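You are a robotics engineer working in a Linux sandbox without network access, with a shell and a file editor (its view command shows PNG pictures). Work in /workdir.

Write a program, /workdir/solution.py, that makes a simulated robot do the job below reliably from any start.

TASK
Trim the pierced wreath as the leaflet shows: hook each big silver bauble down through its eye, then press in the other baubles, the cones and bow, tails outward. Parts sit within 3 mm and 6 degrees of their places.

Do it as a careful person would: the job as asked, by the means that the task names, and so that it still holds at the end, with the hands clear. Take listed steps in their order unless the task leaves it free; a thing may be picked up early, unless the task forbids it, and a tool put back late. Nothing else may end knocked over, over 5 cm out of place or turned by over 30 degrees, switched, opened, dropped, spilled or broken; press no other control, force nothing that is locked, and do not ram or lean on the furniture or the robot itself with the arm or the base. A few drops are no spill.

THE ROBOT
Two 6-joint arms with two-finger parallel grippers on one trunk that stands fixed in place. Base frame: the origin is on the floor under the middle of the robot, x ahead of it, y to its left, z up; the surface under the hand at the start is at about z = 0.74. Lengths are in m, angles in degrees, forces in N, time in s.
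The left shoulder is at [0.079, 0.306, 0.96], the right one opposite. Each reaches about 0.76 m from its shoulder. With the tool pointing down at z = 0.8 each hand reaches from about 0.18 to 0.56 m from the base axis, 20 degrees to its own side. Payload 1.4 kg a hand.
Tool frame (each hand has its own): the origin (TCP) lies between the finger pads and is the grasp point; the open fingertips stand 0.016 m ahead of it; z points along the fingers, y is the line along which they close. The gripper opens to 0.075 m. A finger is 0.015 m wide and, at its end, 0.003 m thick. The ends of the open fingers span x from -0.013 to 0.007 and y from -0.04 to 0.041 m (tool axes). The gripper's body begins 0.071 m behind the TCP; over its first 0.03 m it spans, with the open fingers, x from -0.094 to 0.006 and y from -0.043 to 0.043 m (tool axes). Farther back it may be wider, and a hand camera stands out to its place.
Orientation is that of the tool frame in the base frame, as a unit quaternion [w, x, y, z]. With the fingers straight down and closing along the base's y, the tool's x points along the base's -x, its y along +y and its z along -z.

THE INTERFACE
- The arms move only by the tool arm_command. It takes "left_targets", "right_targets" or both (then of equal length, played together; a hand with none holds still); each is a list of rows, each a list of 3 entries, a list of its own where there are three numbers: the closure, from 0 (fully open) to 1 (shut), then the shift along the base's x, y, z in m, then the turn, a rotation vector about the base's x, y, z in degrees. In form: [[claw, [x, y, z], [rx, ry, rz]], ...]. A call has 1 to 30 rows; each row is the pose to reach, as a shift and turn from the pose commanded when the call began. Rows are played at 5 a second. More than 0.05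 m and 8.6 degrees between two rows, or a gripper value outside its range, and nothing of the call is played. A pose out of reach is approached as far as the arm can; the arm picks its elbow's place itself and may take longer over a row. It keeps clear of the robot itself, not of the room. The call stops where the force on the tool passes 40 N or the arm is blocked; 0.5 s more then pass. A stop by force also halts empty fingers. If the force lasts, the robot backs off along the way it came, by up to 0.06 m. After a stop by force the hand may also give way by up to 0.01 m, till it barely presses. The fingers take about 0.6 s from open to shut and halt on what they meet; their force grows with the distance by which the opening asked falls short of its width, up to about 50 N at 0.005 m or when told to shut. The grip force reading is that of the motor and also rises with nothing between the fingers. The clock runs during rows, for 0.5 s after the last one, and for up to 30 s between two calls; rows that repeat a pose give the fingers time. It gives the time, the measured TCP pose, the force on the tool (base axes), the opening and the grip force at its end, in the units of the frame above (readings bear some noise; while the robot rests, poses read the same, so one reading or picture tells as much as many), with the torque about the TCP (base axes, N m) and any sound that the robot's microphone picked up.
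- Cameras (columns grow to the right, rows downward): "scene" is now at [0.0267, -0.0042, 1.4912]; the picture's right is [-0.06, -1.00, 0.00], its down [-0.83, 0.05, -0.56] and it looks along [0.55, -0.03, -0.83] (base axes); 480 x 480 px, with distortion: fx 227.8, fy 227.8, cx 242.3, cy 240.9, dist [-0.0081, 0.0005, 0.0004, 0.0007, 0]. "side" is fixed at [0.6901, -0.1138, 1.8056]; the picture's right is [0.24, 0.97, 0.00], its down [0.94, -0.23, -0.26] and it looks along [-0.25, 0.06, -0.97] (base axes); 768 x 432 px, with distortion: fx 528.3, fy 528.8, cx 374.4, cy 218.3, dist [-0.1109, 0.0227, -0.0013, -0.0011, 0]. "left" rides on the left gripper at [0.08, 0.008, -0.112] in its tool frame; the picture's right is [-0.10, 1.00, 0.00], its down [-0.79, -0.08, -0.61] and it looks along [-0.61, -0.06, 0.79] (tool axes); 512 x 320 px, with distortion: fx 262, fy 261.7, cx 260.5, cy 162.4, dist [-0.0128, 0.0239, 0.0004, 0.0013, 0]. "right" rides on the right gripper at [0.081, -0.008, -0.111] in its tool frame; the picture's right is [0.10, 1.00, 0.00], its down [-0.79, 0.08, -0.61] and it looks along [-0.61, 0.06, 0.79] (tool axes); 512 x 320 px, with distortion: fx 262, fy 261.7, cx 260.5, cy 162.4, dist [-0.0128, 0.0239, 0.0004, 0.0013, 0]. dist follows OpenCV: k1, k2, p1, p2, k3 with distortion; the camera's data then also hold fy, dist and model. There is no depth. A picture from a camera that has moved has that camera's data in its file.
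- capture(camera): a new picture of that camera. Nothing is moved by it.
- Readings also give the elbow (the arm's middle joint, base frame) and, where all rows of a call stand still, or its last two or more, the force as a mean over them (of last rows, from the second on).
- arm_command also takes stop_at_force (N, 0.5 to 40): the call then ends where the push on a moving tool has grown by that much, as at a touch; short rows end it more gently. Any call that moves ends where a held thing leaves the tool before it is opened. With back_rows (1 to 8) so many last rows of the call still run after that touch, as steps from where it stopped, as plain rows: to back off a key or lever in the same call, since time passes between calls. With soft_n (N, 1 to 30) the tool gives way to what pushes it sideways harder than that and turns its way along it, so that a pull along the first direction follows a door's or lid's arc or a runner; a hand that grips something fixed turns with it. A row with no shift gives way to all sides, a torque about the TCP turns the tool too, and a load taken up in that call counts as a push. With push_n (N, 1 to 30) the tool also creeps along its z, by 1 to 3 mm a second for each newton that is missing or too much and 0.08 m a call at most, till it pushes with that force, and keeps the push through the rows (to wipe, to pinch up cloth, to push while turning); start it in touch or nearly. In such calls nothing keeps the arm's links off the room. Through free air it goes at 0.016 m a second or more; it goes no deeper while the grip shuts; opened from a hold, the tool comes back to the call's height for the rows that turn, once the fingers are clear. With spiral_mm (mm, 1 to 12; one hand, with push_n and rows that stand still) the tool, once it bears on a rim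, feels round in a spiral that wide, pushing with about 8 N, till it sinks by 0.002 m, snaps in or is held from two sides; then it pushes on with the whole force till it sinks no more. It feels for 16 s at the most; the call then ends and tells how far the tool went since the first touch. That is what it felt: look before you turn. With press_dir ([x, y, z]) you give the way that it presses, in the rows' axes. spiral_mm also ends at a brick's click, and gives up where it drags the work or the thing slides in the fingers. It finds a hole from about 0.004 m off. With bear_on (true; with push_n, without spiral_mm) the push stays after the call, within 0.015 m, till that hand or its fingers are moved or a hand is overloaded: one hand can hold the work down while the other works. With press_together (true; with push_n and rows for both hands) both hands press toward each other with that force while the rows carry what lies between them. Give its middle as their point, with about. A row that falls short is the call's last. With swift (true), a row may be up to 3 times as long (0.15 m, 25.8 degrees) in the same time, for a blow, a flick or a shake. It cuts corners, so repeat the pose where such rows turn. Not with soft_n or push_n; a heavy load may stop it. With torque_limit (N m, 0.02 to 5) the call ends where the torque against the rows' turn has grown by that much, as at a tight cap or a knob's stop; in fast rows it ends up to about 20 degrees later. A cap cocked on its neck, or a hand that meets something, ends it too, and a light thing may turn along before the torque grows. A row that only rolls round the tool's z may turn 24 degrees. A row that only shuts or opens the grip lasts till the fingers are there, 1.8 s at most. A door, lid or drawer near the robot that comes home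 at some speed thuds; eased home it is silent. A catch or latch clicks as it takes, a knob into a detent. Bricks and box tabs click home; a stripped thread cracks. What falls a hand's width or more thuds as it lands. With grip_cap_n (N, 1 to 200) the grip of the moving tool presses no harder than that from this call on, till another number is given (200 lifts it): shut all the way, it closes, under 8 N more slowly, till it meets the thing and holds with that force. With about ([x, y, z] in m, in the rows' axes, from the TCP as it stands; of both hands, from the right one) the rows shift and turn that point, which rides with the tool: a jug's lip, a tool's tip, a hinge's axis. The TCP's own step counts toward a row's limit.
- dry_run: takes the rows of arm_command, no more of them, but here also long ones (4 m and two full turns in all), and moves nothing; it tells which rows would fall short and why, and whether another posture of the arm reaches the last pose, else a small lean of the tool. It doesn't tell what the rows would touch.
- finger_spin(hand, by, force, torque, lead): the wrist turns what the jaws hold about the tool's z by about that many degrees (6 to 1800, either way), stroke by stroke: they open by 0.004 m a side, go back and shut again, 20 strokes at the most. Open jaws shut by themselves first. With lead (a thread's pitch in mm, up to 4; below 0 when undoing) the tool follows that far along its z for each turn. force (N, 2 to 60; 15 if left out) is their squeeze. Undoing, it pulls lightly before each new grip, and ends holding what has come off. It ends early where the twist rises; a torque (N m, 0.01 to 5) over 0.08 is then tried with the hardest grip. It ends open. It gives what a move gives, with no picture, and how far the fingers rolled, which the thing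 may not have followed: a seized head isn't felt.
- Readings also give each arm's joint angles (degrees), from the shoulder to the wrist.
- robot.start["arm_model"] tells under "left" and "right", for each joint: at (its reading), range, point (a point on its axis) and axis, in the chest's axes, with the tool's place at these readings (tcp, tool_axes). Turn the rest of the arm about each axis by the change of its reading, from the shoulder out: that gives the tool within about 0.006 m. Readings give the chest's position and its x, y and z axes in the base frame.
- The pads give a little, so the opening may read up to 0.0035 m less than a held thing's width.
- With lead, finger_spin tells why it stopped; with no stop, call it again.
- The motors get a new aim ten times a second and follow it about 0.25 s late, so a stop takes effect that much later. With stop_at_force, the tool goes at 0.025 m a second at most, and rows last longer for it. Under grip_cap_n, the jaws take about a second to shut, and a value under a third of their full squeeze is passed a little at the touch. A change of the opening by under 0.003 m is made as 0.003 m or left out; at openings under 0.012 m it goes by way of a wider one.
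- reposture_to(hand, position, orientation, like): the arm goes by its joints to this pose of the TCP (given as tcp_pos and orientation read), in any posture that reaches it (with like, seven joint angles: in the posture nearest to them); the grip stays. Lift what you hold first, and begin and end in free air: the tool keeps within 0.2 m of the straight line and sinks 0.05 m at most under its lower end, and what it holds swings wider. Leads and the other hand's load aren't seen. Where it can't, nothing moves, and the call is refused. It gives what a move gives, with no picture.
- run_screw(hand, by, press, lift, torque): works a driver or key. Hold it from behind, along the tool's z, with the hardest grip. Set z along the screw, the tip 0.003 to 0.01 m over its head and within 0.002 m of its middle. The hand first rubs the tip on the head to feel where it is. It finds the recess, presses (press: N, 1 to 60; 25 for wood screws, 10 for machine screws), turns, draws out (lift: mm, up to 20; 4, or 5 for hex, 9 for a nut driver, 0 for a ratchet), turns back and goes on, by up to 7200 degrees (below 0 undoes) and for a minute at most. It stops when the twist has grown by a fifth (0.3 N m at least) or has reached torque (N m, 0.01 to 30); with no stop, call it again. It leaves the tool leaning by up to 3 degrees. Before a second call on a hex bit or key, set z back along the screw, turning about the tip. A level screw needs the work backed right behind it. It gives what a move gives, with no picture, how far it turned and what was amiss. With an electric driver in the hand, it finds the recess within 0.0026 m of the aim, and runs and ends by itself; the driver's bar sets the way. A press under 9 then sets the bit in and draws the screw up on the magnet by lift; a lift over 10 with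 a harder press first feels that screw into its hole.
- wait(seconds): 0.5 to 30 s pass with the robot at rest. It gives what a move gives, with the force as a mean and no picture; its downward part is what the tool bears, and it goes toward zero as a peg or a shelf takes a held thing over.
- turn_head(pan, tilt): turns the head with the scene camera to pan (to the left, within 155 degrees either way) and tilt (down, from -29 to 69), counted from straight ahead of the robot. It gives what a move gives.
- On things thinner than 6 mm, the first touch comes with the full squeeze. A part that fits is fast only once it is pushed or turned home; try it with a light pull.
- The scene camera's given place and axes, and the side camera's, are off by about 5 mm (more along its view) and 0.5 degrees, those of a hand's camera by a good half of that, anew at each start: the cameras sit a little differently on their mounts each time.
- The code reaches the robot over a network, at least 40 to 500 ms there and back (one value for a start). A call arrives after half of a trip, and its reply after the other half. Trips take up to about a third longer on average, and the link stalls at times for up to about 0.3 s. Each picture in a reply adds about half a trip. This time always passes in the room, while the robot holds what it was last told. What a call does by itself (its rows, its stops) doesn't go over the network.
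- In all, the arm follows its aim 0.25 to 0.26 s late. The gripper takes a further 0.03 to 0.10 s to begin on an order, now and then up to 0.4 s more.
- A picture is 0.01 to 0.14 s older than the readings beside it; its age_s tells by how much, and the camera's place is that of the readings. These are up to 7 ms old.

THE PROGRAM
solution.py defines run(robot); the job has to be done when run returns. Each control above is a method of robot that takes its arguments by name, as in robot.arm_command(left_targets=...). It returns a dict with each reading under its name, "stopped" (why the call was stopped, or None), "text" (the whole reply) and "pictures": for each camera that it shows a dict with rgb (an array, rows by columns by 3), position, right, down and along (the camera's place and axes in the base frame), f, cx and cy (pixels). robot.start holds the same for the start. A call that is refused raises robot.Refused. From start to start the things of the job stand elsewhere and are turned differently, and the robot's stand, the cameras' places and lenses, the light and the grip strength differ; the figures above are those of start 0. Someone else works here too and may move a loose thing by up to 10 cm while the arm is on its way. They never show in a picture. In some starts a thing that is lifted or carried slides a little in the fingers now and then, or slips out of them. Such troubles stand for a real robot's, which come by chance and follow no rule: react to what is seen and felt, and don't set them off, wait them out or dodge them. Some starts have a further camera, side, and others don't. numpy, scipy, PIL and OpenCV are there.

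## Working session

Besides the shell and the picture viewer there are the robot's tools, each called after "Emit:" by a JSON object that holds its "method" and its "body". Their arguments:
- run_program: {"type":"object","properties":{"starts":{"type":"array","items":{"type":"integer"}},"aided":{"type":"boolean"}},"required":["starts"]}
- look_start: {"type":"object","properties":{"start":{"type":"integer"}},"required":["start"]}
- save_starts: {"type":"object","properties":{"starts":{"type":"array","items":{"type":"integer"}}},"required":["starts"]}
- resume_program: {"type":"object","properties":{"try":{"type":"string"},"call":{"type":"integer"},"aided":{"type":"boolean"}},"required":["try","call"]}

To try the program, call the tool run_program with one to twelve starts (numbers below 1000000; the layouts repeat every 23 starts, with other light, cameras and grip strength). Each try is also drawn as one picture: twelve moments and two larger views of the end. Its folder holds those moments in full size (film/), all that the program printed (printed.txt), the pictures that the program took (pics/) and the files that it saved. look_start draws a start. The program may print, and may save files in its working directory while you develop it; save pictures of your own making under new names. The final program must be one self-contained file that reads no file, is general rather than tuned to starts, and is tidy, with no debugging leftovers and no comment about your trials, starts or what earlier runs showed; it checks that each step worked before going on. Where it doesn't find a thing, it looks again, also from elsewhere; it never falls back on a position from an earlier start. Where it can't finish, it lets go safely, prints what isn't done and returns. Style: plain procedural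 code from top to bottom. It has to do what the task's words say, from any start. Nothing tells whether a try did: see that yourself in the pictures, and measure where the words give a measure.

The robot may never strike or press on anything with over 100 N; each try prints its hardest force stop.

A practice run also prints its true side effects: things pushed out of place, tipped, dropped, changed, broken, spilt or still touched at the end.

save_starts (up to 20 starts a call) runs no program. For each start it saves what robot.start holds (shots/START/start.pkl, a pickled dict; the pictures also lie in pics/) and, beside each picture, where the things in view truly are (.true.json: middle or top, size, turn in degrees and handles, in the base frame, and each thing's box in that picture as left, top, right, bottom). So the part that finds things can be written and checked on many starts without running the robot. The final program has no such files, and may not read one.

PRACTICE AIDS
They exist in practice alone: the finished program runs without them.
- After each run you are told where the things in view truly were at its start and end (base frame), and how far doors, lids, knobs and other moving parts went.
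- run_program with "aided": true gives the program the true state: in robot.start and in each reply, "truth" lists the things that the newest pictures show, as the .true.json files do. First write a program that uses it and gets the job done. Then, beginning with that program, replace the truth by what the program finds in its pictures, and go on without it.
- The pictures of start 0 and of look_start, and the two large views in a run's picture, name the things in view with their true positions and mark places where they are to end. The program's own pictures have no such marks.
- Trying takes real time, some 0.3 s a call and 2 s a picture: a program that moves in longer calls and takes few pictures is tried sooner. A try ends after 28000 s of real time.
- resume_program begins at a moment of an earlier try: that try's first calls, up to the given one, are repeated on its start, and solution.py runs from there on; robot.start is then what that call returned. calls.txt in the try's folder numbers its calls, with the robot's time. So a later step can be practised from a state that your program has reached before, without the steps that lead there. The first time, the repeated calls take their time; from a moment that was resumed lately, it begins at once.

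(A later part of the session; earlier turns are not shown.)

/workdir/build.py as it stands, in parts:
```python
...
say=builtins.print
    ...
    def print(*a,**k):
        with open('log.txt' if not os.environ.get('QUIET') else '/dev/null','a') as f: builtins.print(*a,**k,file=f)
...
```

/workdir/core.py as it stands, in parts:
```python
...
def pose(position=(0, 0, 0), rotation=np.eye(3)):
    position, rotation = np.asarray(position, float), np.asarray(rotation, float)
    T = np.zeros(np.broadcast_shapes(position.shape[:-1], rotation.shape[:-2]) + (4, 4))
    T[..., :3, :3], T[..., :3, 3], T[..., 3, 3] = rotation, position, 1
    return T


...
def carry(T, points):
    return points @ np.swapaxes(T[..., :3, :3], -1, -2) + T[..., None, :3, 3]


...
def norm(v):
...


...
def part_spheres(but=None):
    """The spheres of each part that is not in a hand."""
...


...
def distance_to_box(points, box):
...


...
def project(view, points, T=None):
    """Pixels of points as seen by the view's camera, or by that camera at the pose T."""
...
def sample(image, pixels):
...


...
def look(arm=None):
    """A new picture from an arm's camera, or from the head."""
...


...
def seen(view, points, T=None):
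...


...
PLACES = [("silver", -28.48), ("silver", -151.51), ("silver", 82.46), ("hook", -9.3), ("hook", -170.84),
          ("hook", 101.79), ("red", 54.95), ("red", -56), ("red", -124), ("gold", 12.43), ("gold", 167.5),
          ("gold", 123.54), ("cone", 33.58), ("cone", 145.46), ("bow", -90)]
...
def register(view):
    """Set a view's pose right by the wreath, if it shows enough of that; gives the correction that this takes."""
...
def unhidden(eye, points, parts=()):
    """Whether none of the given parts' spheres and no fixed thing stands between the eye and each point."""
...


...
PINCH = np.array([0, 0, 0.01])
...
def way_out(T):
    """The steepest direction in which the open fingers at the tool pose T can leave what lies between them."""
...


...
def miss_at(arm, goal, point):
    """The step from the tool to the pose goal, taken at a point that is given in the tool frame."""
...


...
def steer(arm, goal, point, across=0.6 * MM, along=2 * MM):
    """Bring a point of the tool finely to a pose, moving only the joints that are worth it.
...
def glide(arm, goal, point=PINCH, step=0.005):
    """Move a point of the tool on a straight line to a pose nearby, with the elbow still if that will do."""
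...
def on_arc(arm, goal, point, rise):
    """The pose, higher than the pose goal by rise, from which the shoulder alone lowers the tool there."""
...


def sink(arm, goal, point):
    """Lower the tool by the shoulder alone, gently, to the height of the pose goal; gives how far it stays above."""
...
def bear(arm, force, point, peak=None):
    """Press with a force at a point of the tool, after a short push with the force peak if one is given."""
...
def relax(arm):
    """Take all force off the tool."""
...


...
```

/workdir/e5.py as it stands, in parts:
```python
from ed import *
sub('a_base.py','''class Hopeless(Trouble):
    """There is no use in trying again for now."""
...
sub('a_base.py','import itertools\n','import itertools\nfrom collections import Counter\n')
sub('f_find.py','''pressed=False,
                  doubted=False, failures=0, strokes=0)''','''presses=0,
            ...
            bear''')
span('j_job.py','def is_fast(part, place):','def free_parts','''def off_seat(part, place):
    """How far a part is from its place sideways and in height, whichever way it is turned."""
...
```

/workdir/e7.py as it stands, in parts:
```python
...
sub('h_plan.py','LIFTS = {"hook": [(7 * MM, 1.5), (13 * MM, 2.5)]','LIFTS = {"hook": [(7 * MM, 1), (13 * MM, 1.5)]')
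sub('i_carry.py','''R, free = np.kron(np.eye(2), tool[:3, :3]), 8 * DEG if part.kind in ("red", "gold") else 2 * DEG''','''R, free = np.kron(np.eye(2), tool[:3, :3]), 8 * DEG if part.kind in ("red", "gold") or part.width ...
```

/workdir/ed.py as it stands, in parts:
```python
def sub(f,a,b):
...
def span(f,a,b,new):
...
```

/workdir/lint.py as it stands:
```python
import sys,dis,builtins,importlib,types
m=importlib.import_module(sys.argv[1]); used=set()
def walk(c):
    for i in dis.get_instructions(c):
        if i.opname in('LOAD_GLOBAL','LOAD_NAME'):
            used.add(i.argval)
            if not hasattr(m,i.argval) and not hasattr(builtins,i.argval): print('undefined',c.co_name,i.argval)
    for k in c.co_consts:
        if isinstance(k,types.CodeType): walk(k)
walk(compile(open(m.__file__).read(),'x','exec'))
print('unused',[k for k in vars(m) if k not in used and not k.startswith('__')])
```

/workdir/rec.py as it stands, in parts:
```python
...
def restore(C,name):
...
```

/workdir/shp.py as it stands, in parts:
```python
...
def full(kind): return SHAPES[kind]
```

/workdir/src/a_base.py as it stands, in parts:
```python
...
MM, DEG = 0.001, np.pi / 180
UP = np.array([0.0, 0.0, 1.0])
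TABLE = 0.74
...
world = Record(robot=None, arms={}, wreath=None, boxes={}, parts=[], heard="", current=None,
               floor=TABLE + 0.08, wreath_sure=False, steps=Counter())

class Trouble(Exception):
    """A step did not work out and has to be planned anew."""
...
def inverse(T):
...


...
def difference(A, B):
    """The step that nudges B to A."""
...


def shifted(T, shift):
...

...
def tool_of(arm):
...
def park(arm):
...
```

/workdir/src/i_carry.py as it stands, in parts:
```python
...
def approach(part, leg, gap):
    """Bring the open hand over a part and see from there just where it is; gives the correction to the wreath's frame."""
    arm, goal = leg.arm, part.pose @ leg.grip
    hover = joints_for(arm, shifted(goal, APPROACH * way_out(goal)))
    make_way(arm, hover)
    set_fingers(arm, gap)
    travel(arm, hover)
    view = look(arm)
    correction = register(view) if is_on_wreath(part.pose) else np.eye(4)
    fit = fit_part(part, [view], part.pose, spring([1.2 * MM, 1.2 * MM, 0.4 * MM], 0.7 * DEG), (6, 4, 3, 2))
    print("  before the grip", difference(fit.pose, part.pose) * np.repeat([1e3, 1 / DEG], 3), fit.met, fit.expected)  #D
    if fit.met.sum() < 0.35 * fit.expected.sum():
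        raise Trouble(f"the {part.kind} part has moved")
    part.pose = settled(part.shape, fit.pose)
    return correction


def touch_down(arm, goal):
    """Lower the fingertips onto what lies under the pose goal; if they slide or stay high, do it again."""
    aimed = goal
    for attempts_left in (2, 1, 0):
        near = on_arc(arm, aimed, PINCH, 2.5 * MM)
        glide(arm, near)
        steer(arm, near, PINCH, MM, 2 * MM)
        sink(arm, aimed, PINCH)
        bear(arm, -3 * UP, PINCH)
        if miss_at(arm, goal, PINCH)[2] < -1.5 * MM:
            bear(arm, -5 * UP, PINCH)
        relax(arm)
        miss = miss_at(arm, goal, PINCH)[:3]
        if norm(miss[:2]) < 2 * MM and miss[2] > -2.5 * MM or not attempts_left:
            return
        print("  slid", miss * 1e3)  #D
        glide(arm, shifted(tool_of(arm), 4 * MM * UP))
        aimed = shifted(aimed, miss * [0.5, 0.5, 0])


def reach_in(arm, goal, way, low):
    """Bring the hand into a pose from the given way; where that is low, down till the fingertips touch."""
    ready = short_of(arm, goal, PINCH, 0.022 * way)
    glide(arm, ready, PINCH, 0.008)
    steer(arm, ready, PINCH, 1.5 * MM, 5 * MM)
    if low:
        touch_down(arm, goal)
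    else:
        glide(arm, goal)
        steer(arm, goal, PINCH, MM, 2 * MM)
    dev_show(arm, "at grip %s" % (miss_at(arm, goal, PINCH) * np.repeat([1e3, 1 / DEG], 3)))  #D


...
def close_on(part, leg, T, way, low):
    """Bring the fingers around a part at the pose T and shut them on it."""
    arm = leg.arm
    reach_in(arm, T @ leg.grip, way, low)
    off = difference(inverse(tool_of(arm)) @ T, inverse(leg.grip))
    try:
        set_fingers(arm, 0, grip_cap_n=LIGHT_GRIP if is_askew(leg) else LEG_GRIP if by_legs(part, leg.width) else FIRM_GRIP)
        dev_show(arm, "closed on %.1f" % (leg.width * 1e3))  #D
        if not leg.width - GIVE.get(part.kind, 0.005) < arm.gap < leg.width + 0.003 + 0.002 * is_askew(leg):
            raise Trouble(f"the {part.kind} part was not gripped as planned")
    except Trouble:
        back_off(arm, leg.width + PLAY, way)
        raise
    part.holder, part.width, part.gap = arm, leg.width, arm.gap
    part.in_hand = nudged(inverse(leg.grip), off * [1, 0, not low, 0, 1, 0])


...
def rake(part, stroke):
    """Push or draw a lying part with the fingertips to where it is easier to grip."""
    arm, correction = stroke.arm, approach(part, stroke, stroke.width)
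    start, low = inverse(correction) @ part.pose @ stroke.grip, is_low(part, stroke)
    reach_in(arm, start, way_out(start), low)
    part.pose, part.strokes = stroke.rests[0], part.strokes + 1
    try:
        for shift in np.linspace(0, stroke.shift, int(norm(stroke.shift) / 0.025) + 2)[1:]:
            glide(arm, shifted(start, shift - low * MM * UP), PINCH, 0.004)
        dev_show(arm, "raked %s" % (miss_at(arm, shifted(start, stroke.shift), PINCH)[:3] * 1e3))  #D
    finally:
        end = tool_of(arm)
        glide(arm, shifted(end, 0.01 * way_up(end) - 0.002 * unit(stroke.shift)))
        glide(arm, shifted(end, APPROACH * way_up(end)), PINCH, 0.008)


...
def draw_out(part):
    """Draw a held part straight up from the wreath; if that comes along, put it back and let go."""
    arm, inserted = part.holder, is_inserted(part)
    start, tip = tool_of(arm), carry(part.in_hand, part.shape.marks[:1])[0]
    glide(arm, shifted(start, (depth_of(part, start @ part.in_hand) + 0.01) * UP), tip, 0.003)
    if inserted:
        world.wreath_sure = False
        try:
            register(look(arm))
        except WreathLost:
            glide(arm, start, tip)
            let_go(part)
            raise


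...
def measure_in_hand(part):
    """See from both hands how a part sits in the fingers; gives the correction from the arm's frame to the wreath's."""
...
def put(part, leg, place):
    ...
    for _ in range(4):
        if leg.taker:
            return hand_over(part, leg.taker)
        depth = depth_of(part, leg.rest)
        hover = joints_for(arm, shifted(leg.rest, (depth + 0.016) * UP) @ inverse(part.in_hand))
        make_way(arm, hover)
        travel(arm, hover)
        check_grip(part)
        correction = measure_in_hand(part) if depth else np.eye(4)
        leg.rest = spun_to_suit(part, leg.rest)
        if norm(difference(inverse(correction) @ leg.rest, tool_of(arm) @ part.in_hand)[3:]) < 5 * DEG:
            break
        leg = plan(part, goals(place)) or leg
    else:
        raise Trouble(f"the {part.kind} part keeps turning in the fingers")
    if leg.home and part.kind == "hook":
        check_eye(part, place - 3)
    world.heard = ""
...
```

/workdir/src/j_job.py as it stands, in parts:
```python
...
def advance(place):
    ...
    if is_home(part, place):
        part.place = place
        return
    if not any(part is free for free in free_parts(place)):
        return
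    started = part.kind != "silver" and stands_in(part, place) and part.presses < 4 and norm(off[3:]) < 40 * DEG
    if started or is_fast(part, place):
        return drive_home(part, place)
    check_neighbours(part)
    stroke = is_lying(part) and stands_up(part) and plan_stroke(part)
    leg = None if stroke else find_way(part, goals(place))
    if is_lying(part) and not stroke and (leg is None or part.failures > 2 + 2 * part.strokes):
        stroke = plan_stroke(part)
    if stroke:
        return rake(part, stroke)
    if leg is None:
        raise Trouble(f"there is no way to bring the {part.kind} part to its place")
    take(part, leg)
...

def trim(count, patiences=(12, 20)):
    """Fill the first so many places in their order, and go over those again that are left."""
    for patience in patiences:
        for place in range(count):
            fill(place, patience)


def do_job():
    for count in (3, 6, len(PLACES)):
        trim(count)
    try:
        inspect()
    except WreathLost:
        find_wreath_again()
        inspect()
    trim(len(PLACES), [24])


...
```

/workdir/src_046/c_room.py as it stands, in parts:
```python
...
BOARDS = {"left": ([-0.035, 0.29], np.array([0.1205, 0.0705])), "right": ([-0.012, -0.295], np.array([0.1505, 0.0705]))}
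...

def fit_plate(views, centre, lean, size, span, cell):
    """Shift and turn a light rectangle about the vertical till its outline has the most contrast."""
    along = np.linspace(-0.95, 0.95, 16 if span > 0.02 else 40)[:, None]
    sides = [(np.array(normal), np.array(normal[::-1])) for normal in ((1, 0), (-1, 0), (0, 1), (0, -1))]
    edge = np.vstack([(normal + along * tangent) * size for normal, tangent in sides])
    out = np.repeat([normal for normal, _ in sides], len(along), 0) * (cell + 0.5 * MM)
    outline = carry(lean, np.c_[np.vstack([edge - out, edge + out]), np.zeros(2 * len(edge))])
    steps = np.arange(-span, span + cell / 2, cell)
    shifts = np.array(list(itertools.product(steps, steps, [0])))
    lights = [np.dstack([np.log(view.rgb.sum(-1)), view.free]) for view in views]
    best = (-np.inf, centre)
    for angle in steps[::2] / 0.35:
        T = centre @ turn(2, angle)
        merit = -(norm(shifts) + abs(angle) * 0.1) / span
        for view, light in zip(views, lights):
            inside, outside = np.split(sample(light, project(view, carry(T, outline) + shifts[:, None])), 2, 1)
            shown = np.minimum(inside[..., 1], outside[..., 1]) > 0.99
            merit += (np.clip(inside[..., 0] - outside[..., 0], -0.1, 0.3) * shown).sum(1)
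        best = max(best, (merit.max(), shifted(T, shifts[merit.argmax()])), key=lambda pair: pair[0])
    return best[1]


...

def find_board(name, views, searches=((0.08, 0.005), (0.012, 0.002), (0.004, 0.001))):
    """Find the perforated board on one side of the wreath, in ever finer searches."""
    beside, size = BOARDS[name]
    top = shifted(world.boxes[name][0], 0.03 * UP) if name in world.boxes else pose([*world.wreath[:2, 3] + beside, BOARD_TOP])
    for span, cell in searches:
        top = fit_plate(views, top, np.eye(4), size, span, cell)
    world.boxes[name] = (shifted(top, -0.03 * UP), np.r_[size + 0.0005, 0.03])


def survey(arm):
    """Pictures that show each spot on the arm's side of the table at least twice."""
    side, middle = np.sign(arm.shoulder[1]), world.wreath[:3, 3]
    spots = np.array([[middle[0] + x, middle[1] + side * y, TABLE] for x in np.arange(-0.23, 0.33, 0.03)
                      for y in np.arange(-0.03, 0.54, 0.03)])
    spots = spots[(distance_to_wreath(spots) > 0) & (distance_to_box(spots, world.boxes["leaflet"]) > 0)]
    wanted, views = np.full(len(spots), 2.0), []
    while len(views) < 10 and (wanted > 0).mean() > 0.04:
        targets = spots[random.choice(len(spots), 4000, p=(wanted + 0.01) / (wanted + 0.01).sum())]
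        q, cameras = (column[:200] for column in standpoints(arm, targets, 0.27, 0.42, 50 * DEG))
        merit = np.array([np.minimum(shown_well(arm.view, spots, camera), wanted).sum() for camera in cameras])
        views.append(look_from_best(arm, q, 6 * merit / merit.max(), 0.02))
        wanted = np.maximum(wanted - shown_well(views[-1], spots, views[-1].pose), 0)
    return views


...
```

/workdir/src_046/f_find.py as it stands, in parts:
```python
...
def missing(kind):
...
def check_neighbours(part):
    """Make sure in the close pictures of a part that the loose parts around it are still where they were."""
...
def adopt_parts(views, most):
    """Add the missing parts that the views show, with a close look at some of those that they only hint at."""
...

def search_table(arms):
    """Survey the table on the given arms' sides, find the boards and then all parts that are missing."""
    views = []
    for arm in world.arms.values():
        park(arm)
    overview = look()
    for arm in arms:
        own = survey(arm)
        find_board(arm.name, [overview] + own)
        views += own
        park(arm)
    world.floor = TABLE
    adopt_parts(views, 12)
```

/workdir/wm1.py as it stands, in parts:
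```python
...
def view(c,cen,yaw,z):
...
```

```bash
cd /workdir && cat > t74.py <<'E'
from t61 import *
import glob,re
def board_shows(name,views):
    B,h=world.boxes[name]; along=np.linspace(-.95,.95,40)[:,None]; size=BOARDS[name][1]
    sides=[(np.array(n),np.array(n[::-1])) for n in ((1,0),(-1,0),(0,1),(0,-1))]
    edge=np.vstack([(n+along*t)*size for n,t in sides]); out=np.repeat([n for n,_ in sides],40,0)
    P=carry(B,np.c_[edge,np.full(160,.03)]); N=np.c_[out,np.zeros(160)]@B[:3,:3].T; tot=[]
    for v in views:
        ok=seen(v,P)&seen(v,P+.004*N)&seen(v,P-.004*N)&(norm(P-v.pose[:3,3])<.33)&unhidden(v.pose[:3,3],P+.002*UP,part_spheres())
        if ok.sum()<3: continue
        L=np.log(v.rgb.sum(-1)); s=np.arange(-5,5.1,1)*MM
        prof=sample(L,project(v,P[ok,None]+N[ok,None]*s[:,None]))
        tot+=list(np.abs(prof[:,:-2]-prof[:,2:]).max(1)>.04)
    return len(tot),np.mean(tot) if tot else 1
for s in range(23,35):
    out=[]
    for f in sorted(glob.glob(f'runs/046_start{s}/d_*_seen_*.pkl'))[::2]:
        part,T,tool,truth=rec.restore(C,f)
        for n in BOARDS:
            if distance_to_box(T[None,:3,3],world.boxes[n])[0]<.13:
                k,m=board_shows(n,part.views); out.append('%s%d:%d'%(n[0],k,m*100) if k>15 else n[0]+'-')
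    say(s,' '.join(out))
E
python3 t74.py
```

```text
23 l132:98 l145:100 l103:100 l58:100 l37:100 r106:99 l35:100 l87:100 l67:100 l168:100 l75:100 l113:98 l112:100 r134:100 r138:99 l41:100 l51:100 l23:100 r26:100
24 l147:100 r49:100 l32:100 l52:100 r- r60:100 l94:100 r99:100 r113:100 r134:98
25 l103:99 l110:99 l119:100 l83:100 l- r152:100 r158:100 r83:100 r52:100 r110:100 r74:100 r34:100
26 l81:100 l72:100 l45:84 l51:100 l98:98 l73:100 r75:100 l107:100 r34:100 l35:74 l67:98 l185:71 l90:57 l106:59 l104:58 r65:100 r113:100 r185:100
27 l103:99 l122:100 l164:100 l77:100 l21:100 l71:100 l45:100 l87:97 r132:100 r81:100 r219:100 l73:100
28 l125:100 l150:100 l151:100 l89:100 l64:100 l66:100 r67:92 r34:100 r144:100 r116:100 r120:97
29 l127:100 l186:98 l150:98 l103:100 l101:90 l65:100 l- l39:100 r- r60:100 r138:99
30 l115:100 l109:100 l115:100 l33:100 l- l52:100 l58:100 l72:100 l39:100 l35:100 l69:100 l98:100 l45:100 l91:100 l20:100 l- r90:100 r98:97 r92:98 r95:100 r84:100 r49:100 l41:100 l38:100
31 l163:98 r- l- l90:100 l67:100 l220:98 l70:100 l61:100 l153:100 r53:98
32 l136:100 l133:100 l139:100 l95:100 l49:100 r118:100 r52:100 r62:100 r51:100 r49:95 r96:96
33 l106:98 l211:100 l133:99 l88:100 l49:51 l65:67 l60:56 l165:63 l68:76 l- l65:27 l131:63 l99:56 l66:56 l100:100 l97:100 r157:100 r36:100 r137:99
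34 l184:97 l151:99 l148:100 l172:97 l71:100 l- l69:100 l35:100 r58:100 r67:97 r209:98
```

```bash
cd /workdir && python3 - <<'E'
from ed import *
span('c_room.py','def fit_plate(','    steps = np.arange(-span','''def rectangle(size, count):
    """Points along the sides of a rectangle with the half sizes size, and their outward normals."""
    normals = np.repeat([[1, 0, 0], [-1, 0, 0], [0, 1, 0], [0, -1, 0]], count, 0)
    along = np.tile(np.linspace(-0.95, 0.95, count), 4)[:, None]
    return (normals + along * np.cross(UP, normals)) * [*size, 0], normals


def fit_plate(views, centre, lean, size, span, cell):
    """Shift and turn a light rectangle about the vertical till its outline has the most contrast."""
    edge, normals = rectangle(size, 16 if span > 0.02 else 40)
    outline = carry(lean, np.vstack([edge + side * normals * (cell + 0.5 * MM) for side in (-1, 1)]))
''')
sub('c_room.py','''def find_board(name, views, searches=((0.08, 0.005), (0.012, 0.002), (0.004, 0.001))):''','''def find_board(name, views):''')
sub('c_room.py','''    for span, cell in searches:
''','''    for span, cell in ((0.11 if name in world.boxes else 0.08, 0.005), (0.012, 0.002), (0.004, 0.001)):
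''')
sub('c_room.py','''def survey(arm):''','''def board_edges(name, view):
    """For each point on the edges of a board that a view should show from near by, whether an edge is there."""
    edge, normals = rectangle(BOARDS[name][1], 40)
    across = carry(world.boxes[name][0], edge[:, None] + normals[:, None] * np.arange(-5, 6)[:, None] * MM + 0.03 * UP)
    eye, middle = view.pose[:3, 3], across[:, 5]
    shown = seen(view, across[:, 0]) & seen(view, across[:, -1]) & (norm(middle - eye) < 0.33)
    shown &= unhidden(eye, middle + 2 * MM * UP, part_spheres())
    light = sample(np.log(view.rgb.sum(-1)), project(view, across))
    return (np.abs(light[:, 2:] - light[:, :-2]).max(1) > 0.04)[shown]


def survey(arm):''')
span('f_find.py','def search_table(arms):',None,'''def search_table(arms):
    """Survey the table on the given arms' sides, find the boards and then all parts that are missing."""
    views, world.floor = [], TABLE + 0.08
    try:
        for arm in world.arms.values():
            park(arm)
        overview = look()
        for arm in arms:
            own = survey(arm)
            find_board(arm.name, [overview] + own)
            views += own
            park(arm)
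    finally:
        world.floor = TABLE
    adopt_parts(views, 12)


def check_boards(views):
    """Make sure that the boards show where they are thought to be, or else find them anew."""
    for name in BOARDS:
        edges = np.concatenate([board_edges(name, view) for view in views])
        if (~edges).sum() > 0.15 * len(edges) + 4 and not world.boards_sure:
            print("  board edges", len(edges), edges.sum())  #D
            world.boards_sure = True
            search_table([world.arms[name]])
            raise Trouble(f"the {name} board was not where it had been")
''')
sub('a_base.py','wreath_sure=False, steps','wreath_sure=False, boards_sure=False, steps')
sub('j_job.py','                world.wreath_sure = False\n','                world.wreath_sure = world.boards_sure = False\n')
sub('j_job.py','    check_neighbours(part)\n','    check_boards(part.views)\n    check_neighbours(part)\n')
sub('i_carry.py','''    view = look(arm)
    correction = register(view) if''','''    check_boards([view := look(arm)])
    correction = register(view) if''')
sub('i_carry.py','''        correction = measure_in_hand(part) if depth else np.eye(4)
''','''        if not depth:
            check_boards([look(arm)])
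        correction = measure_in_hand(part) if depth else np.eye(4)
''')
span('i_carry.py','    for attempts_left in (2, 1, 0):\n        near = on_arc(arm, aimed','def reach_in','''    for attempts_left in (2, 1, 0):
        near = on_arc(arm, aimed, PINCH, 2.5 * MM)
        glide(arm, near)
        steer(arm, near, PINCH, MM, 2 * MM)
        sink(arm, aimed, PINCH)
        bear(arm, -3 * UP, PINCH)
        if miss_at(arm, goal, PINCH)[2] < -1.5 * MM:
            bear(arm, -5 * UP, PINCH)
        relax(arm)
        miss = miss_at(arm, goal, PINCH)[:3]
        if miss[2] < -(4 + 2 * attempts_left) * MM:
            raise Trouble(f"the {arm.name} hand does not get down")
        if norm(miss[:2]) < 2 * MM and miss[2] > -2.5 * MM or not attempts_left:
            return
        print("  slid", miss * 1e3)  #D
        glide(arm, shifted(tool_of(arm), 4 * MM * UP))
        aimed = shifted(aimed, miss * [0.5, 0.5, 0])


''')
sub('i_carry.py','''    reach_in(arm, T @ leg.grip, way, low)
    off = difference(inverse(tool_of(arm)) @ T, inverse(leg.grip))
    try:
''','''    try:
        reach_in(arm, T @ leg.grip, way, low)
        off = difference(inverse(tool_of(arm)) @ T, inverse(leg.grip))
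''')
sub('i_carry.py','''    reach_in(arm, start, way_out(start), low)
    part.pose, part.strokes = stroke.rests[0], part.strokes + 1
    try:
''','''    try:
        reach_in(arm, start, way_out(start), low)
        part.pose, part.strokes = stroke.rests[0], part.strokes + 1
''')
sub('j_job.py','patiences=(12, 20)','patiences=(16, 36)')
sub('j_job.py','trim(len(PLACES), [24])','trim(len(PLACES), [42])')
E
sed -i 's/    x=rec.restore(C,f.\/workdir\/runs\/{d}\/{name}.)/&/' dv.py
python3 build.py && python3 lint.py core && cat > t74.py <<'E'
from t61 import *
import glob,re
for s in range(23,35):
    out=[]; n0=0
    for f in sorted(glob.glob(f'runs/046_start{s}/d_*_seen_*.pkl'))[1::2]:
        part,T,tool,truth=rec.restore(C,f)
        for v in part.views:
          for n in BOARDS:
            e=board_edges(n,v); n0+=1
            if (~e).sum()>.15*len(e)+4: out.append('%s%s:%d/%d'%(f.split('_')[2],n[0],e.sum(),len(e)))
    say(s,n0,' '.join(out))
E
python3 t74.py
```

```text
unused ['run', 'say']
23 132 0742l:33/49
24 86 
25 66 
26 110 0828l:20/31 1011l:0/9 1077l:22/43 1200l:15/24
27 136 
28 90 
29 90 
30 158 
31 130 
32 106 
33 100 0301l:35/71 0301l:21/32 0442l:10/20 0442l:53/98 0442l:28/44 0548l:19/32 0548l:43/64 0598l:56/104 0849l:3/16 0849l:11/22 0849l:21/38 0849l:8/24 0896l:14/29 0896l:15/59 0896l:26/52 0896l:1/22 0974l:18/31 0974l:82/110 0974l:42/61 0974l:34/58 1039l:27/38 1039l:18/26
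34 84 
```

```bash
cd /workdir && cat dev_solution.py && python3 build.py && python3 lint.py core; wc -l src/*.py; cat dv.py
```

```text
import sys
sys.path.insert(0, '/workdir')
import dv
def run(robot):
    dv.dev_run(robot, limit=3200)
unused ['run', 'say']
   513 src/a_base.py
   449 src/b_wreath.py
    90 src/c_room.py
   100 src/d_shapes.py
   295 src/e_fit.py
   203 src/f_find.py
   128 src/g_hands.py
   547 src/h_plan.py
   488 src/i_carry.py
   222 src/j_job.py
  3035 total
# helpers for the physical tests
import sys,time,pickle; sys.path.insert(0,'/workdir')
import core as C, rec
from core import *
np.set_printoptions(precision=2,suppress=True,linewidth=200)
KIND={'big eyed bauble':'silver','beaded wreath hook':'hook','capless red bauble':'red','capless gold bauble':'gold','stemmed pine cone':'cone','velvet bow':'bow'}
N=dict(silver=3,hook=3,red=3,gold=3,cone=2,bow=1)
def setup():
    start_arms()
    for a in world.arms.values(): park(a)
    find_leaflet(glance_at_wreath())
    for k in range(3):
        try: V=calibrate(); break
        except Trouble as t:
            print(t)
            for a in world.arms.values(): park(a)
    S=[look()]
    for a in world.arms.values():
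        s=survey(a); S+=s; park(a); find_board(a.name,S[0],s)
    world.floor=TABLE; V=S[1:]
    for k in N:
        c,m=likely_centres(SHAPES[k],V); F=[]
        for p,x in list(zip(c,m))[:N[k]+4]:
            part=new_part(k,pose(p)); W=best_views(V,p)
            if W: f=search_part(part,W,p); part.pose=f.pose; F.append((share_met(f)+x*.5,part))
        got=[]
        for x,p in sorted(F,key=lambda r:-r[0]):
            if len(got)<N[k] and all(norm(p.pose[:3,3]-o.pose[:3,3])>.02 for o in got): got.append(p); print(k,p.pose[:3,3]*1e3,'%.2f'%x)
        world.parts+=got
    take_readings(world.robot.wait(seconds=.5))
    rec.checkpoint(C,'ck.pkl',S); print('calls',world.robot.n)
def resume(robot,d,name='ck.pkl'):
    x=rec.restore(C,f'/workdir/runs/{d}/{name}')
    for a in world.arms.values(): a.adrift=getattr(a,"adrift",False); a.lean=getattr(a,'lean',np.zeros(6)); a.leads=getattr(a,'leads',np.zeros((3,6))); a.lag_bias=a.lag_bias*~UNLOADED
    for p in world.parts:
        for k,x in vars(new_part(p.kind,p.pose)).items(): vars(p).setdefault(k,x)
    take_readings(robot.start); return x
def tr(kind,p):
    T=[t for t in world.robot.truth or [] if KIND.get(t['name'])==kind]
    if not T: return None
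    t=min(T,key=lambda t:norm(np.array(t['centre'])-p)); return t['centre'],round(t['yaw'],1),t['tilt']
def inspect(part,arms,n=3):
    part.views=[]
    for k in range(n): look_closely(part,arms)
    f=search_part(part,part.views,part.pose[:3,3]); part.pose=f.pose
    print('seen',part.kind,part.pose[:3,3]*1e3,'z',part.pose[:3,2],'x',part.pose[:3,0],f.met,f.expected,tr(part.kind,part.pose[:3,3]))
def nearest(kind,p): return min((x for x in world.parts if x.kind==kind),key=lambda x:norm(x.pose[:2,3]-p[:2]))
def show(arm,t=''):
    print(t,'tool',tool_of(arm)[:3,3]*1e3,'F',arm.force,'lag',(arm.aim-arm.q)/DEG,'gap %.1f'%(arm.gap*1e3),arm.grip_force,world.heard.replace('None','').split()); world.heard=''
def compare():
    """lists the parts against the truth of the newest scene picture"""
    T=world.robot.capture(camera='scene').get('truth') or []
    world.truth0=T; out=[]
    for t in T:
        k=KIND.get(t['name'])
        if k:
            d=[norm(p.pose[:3,3]-t['centre']) for p in world.parts if p.kind==k]
            if not d or min(d)>.022: out.append(('MISSED',k,t['centre']))
    say('parts',len(world.parts),'seen',len(T)-1,out)
def surroundings():
    lean=turn(1,LEAFLET_LEAN-np.pi/2)@pose([LEAFLET_SIZE[0],0,0]); foot=world.boxes['leaflet'][0]@inverse(lean@pose([0,0,-.06]))
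    for name,(low,high) in SURROUNDINGS.items(): world.boxes[name]=(pose(foot[:3,3]+np.add(low,high)/2),np.subtract(high,low)/2)
def auto_resume(robot):
    """finds the checkpoint that belongs to the moment resumed; False at a fresh start"""
    import os,glob,re
    world.robot=rec.Rec(robot); t=robot.start['clock']
    if t<5: return False
    s=int(re.search(r'start(\d+)',os.getcwd()).group(1)); best=[]
    for f in glob.glob(f'/workdir/runs/*_start{s}/ck*.pkl'):
        d=os.path.dirname(f); m=re.search(r'ck_(\d+)',f)
        if not os.path.exists(d+'/calls.txt'): continue
        L=open(d+'/calls.txt').read().splitlines(); n=int(m.group(1)) if m else len(L)
        if n<=len(L): best.append((abs(float(L[n-1].split()[1])-t),f))
    dt,f=min(best); say('resumed',f,dt); resume(robot,f.split('/')[-2],f.split('/')[-1])
    if f.endswith('/ck.pkl'): world.boxes.update(pickle.load(open('/workdir/v/boards.pkl','rb'))[s%23])
    if 'wall' not in world.boxes: surroundings()
    return True
def one_thread():
    import ctypes,glob,os
    for f in glob.glob(os.path.dirname(np.__file__)+'.libs/*openblas*'):
        L=ctypes.CDLL(f)
        for n in ('scipy_openblas_set_num_threads64_','openblas_set_num_threads64_','openblas_set_num_threads'):
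            if hasattr(L,n): getattr(L,n)(1)
    cv2.setNumThreads(1)
one_thread()

def verdict(T):
    """truth list -> per place: offset in mm (radial, tangential, up), tilt, yaw"""
    W=[t for t in T if t['name']=='pierced wreath'][0]; keep=world.wreath
    world.wreath=pose([*W['centre'][:2],WREATH_TOP])@turn(2,W['yaw']*DEG); out=[]; bad=[]
    for place,(kind,ang) in enumerate(PLACES):
        c={'silver':carry(turn(1,114*DEG),np.array([[0,0,9.3]]))[0],'hook':[0,0,-15.7],'red':[0,0,-5.3],'gold':[0,0,-5.3],'cone':[0,0,-5],'bow':[7.4,0,-10.3]}[kind]
        e=carry(goals(place)[0],np.array([c])*MM)[0]; L=[t for t in T if KIND.get(t['name'])==kind]
        if not L: bad.append((place,kind,'unseen')); continue
        t=min(L,key=lambda t:norm(t['centre']-e)); o=(t['centre']-e)@(world.wreath@turn(2,ang*DEG))[:3,:3]*1e3
        yaw=(t['yaw']-heading(goals(place)[0][:3,0])/DEG+180)%360-180
        out.append((place,kind,np.round(o).tolist(),t['tilt'],round(yaw)))
        if norm(o)>2.9 or abs(t['tilt']-114*(kind=='silver'))>4 or kind in('silver','bow') and abs((yaw-90+180)%360-180)>4: bad.append(out[-1])
    world.wreath=keep; return out,bad
def skip_set_up(robot):
    import os,glob,re
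    s=int(re.search(r'start(\d+)',os.getcwd()).group(1))
    F=sorted(glob.glob(f'/workdir/runs/037_start{s}/ck_*.pkl'),key=lambda f:int(re.search(r'ck_(\d+)',f).group(1)))[:1]+glob.glob(f'/workdir/runs/031_start{s}/ck.pkl')+glob.glob(f'/workdir/runs/030_start{s}/ck.pkl')
    if not F: return False
    f=F[0]; rec.restore(C,f); world.robot.n=0
    if f.endswith('/ck.pkl'): world.boxes.update(pickle.load(open('/workdir/v/boards.pkl','rb'))[s%23])
    if 'wall' not in world.boxes: surroundings()
    for a in world.arms.values(): a.q=None; a.claw=0.0; a.adrift=False; a.way=np.zeros(6); a.lean=np.zeros(6); a.leads=np.zeros((3,6)); a.lag_bias=a.lag_bias*~UNLOADED
    for p in world.parts:
        for k,x in vars(new_part(p.kind,p.pose)).items(): vars(p).setdefault(k,x)
    take_readings(robot.start); world.floor=TABLE+.06
    for a in world.arms.values(): park(a)
    world.floor=TABLE; return True
def dev_run(robot,limit=3300,skip=True,job=None):
    import traceback
    try:
        fresh=not auto_resume(robot); world.robot.limit=limit; world.robot.clock=robot.start['clock']
        if fresh and not (skip and skip_set_up(robot)): set_up(); dev_checkpoint()
        (job or do_job)()
    except Trouble as t: say('TROUBLE',t)
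    except rec.TimeUp: say('TIME UP')
    except Exception: say(traceback.format_exc()[-1200:]); C.print(traceback.format_exc())
    finish()
    T=world.robot.capture(camera='scene').get('truth')
    say('t %.0f'%world.robot.clock,'unfilled',[p for p in range(15) if not part_at(p)],'steps',[world.steps[p] for p in range(15)])
    if T:
        out,bad=verdict(T); C.print('VERDICT',out); say('bad',[b for b in bad if part_at(b[0])])
```

```bash
cd /workdir && sed -i 's/limit=3200/limit=4500/' dev_solution.py && cp dev_solution.py solution.py && mkdir -p src_050 && cp src/*.py src_050/ && df -h /workdir | tail -1
```

```text
/dev/vda        252G  9.7G   72G  12% /
```

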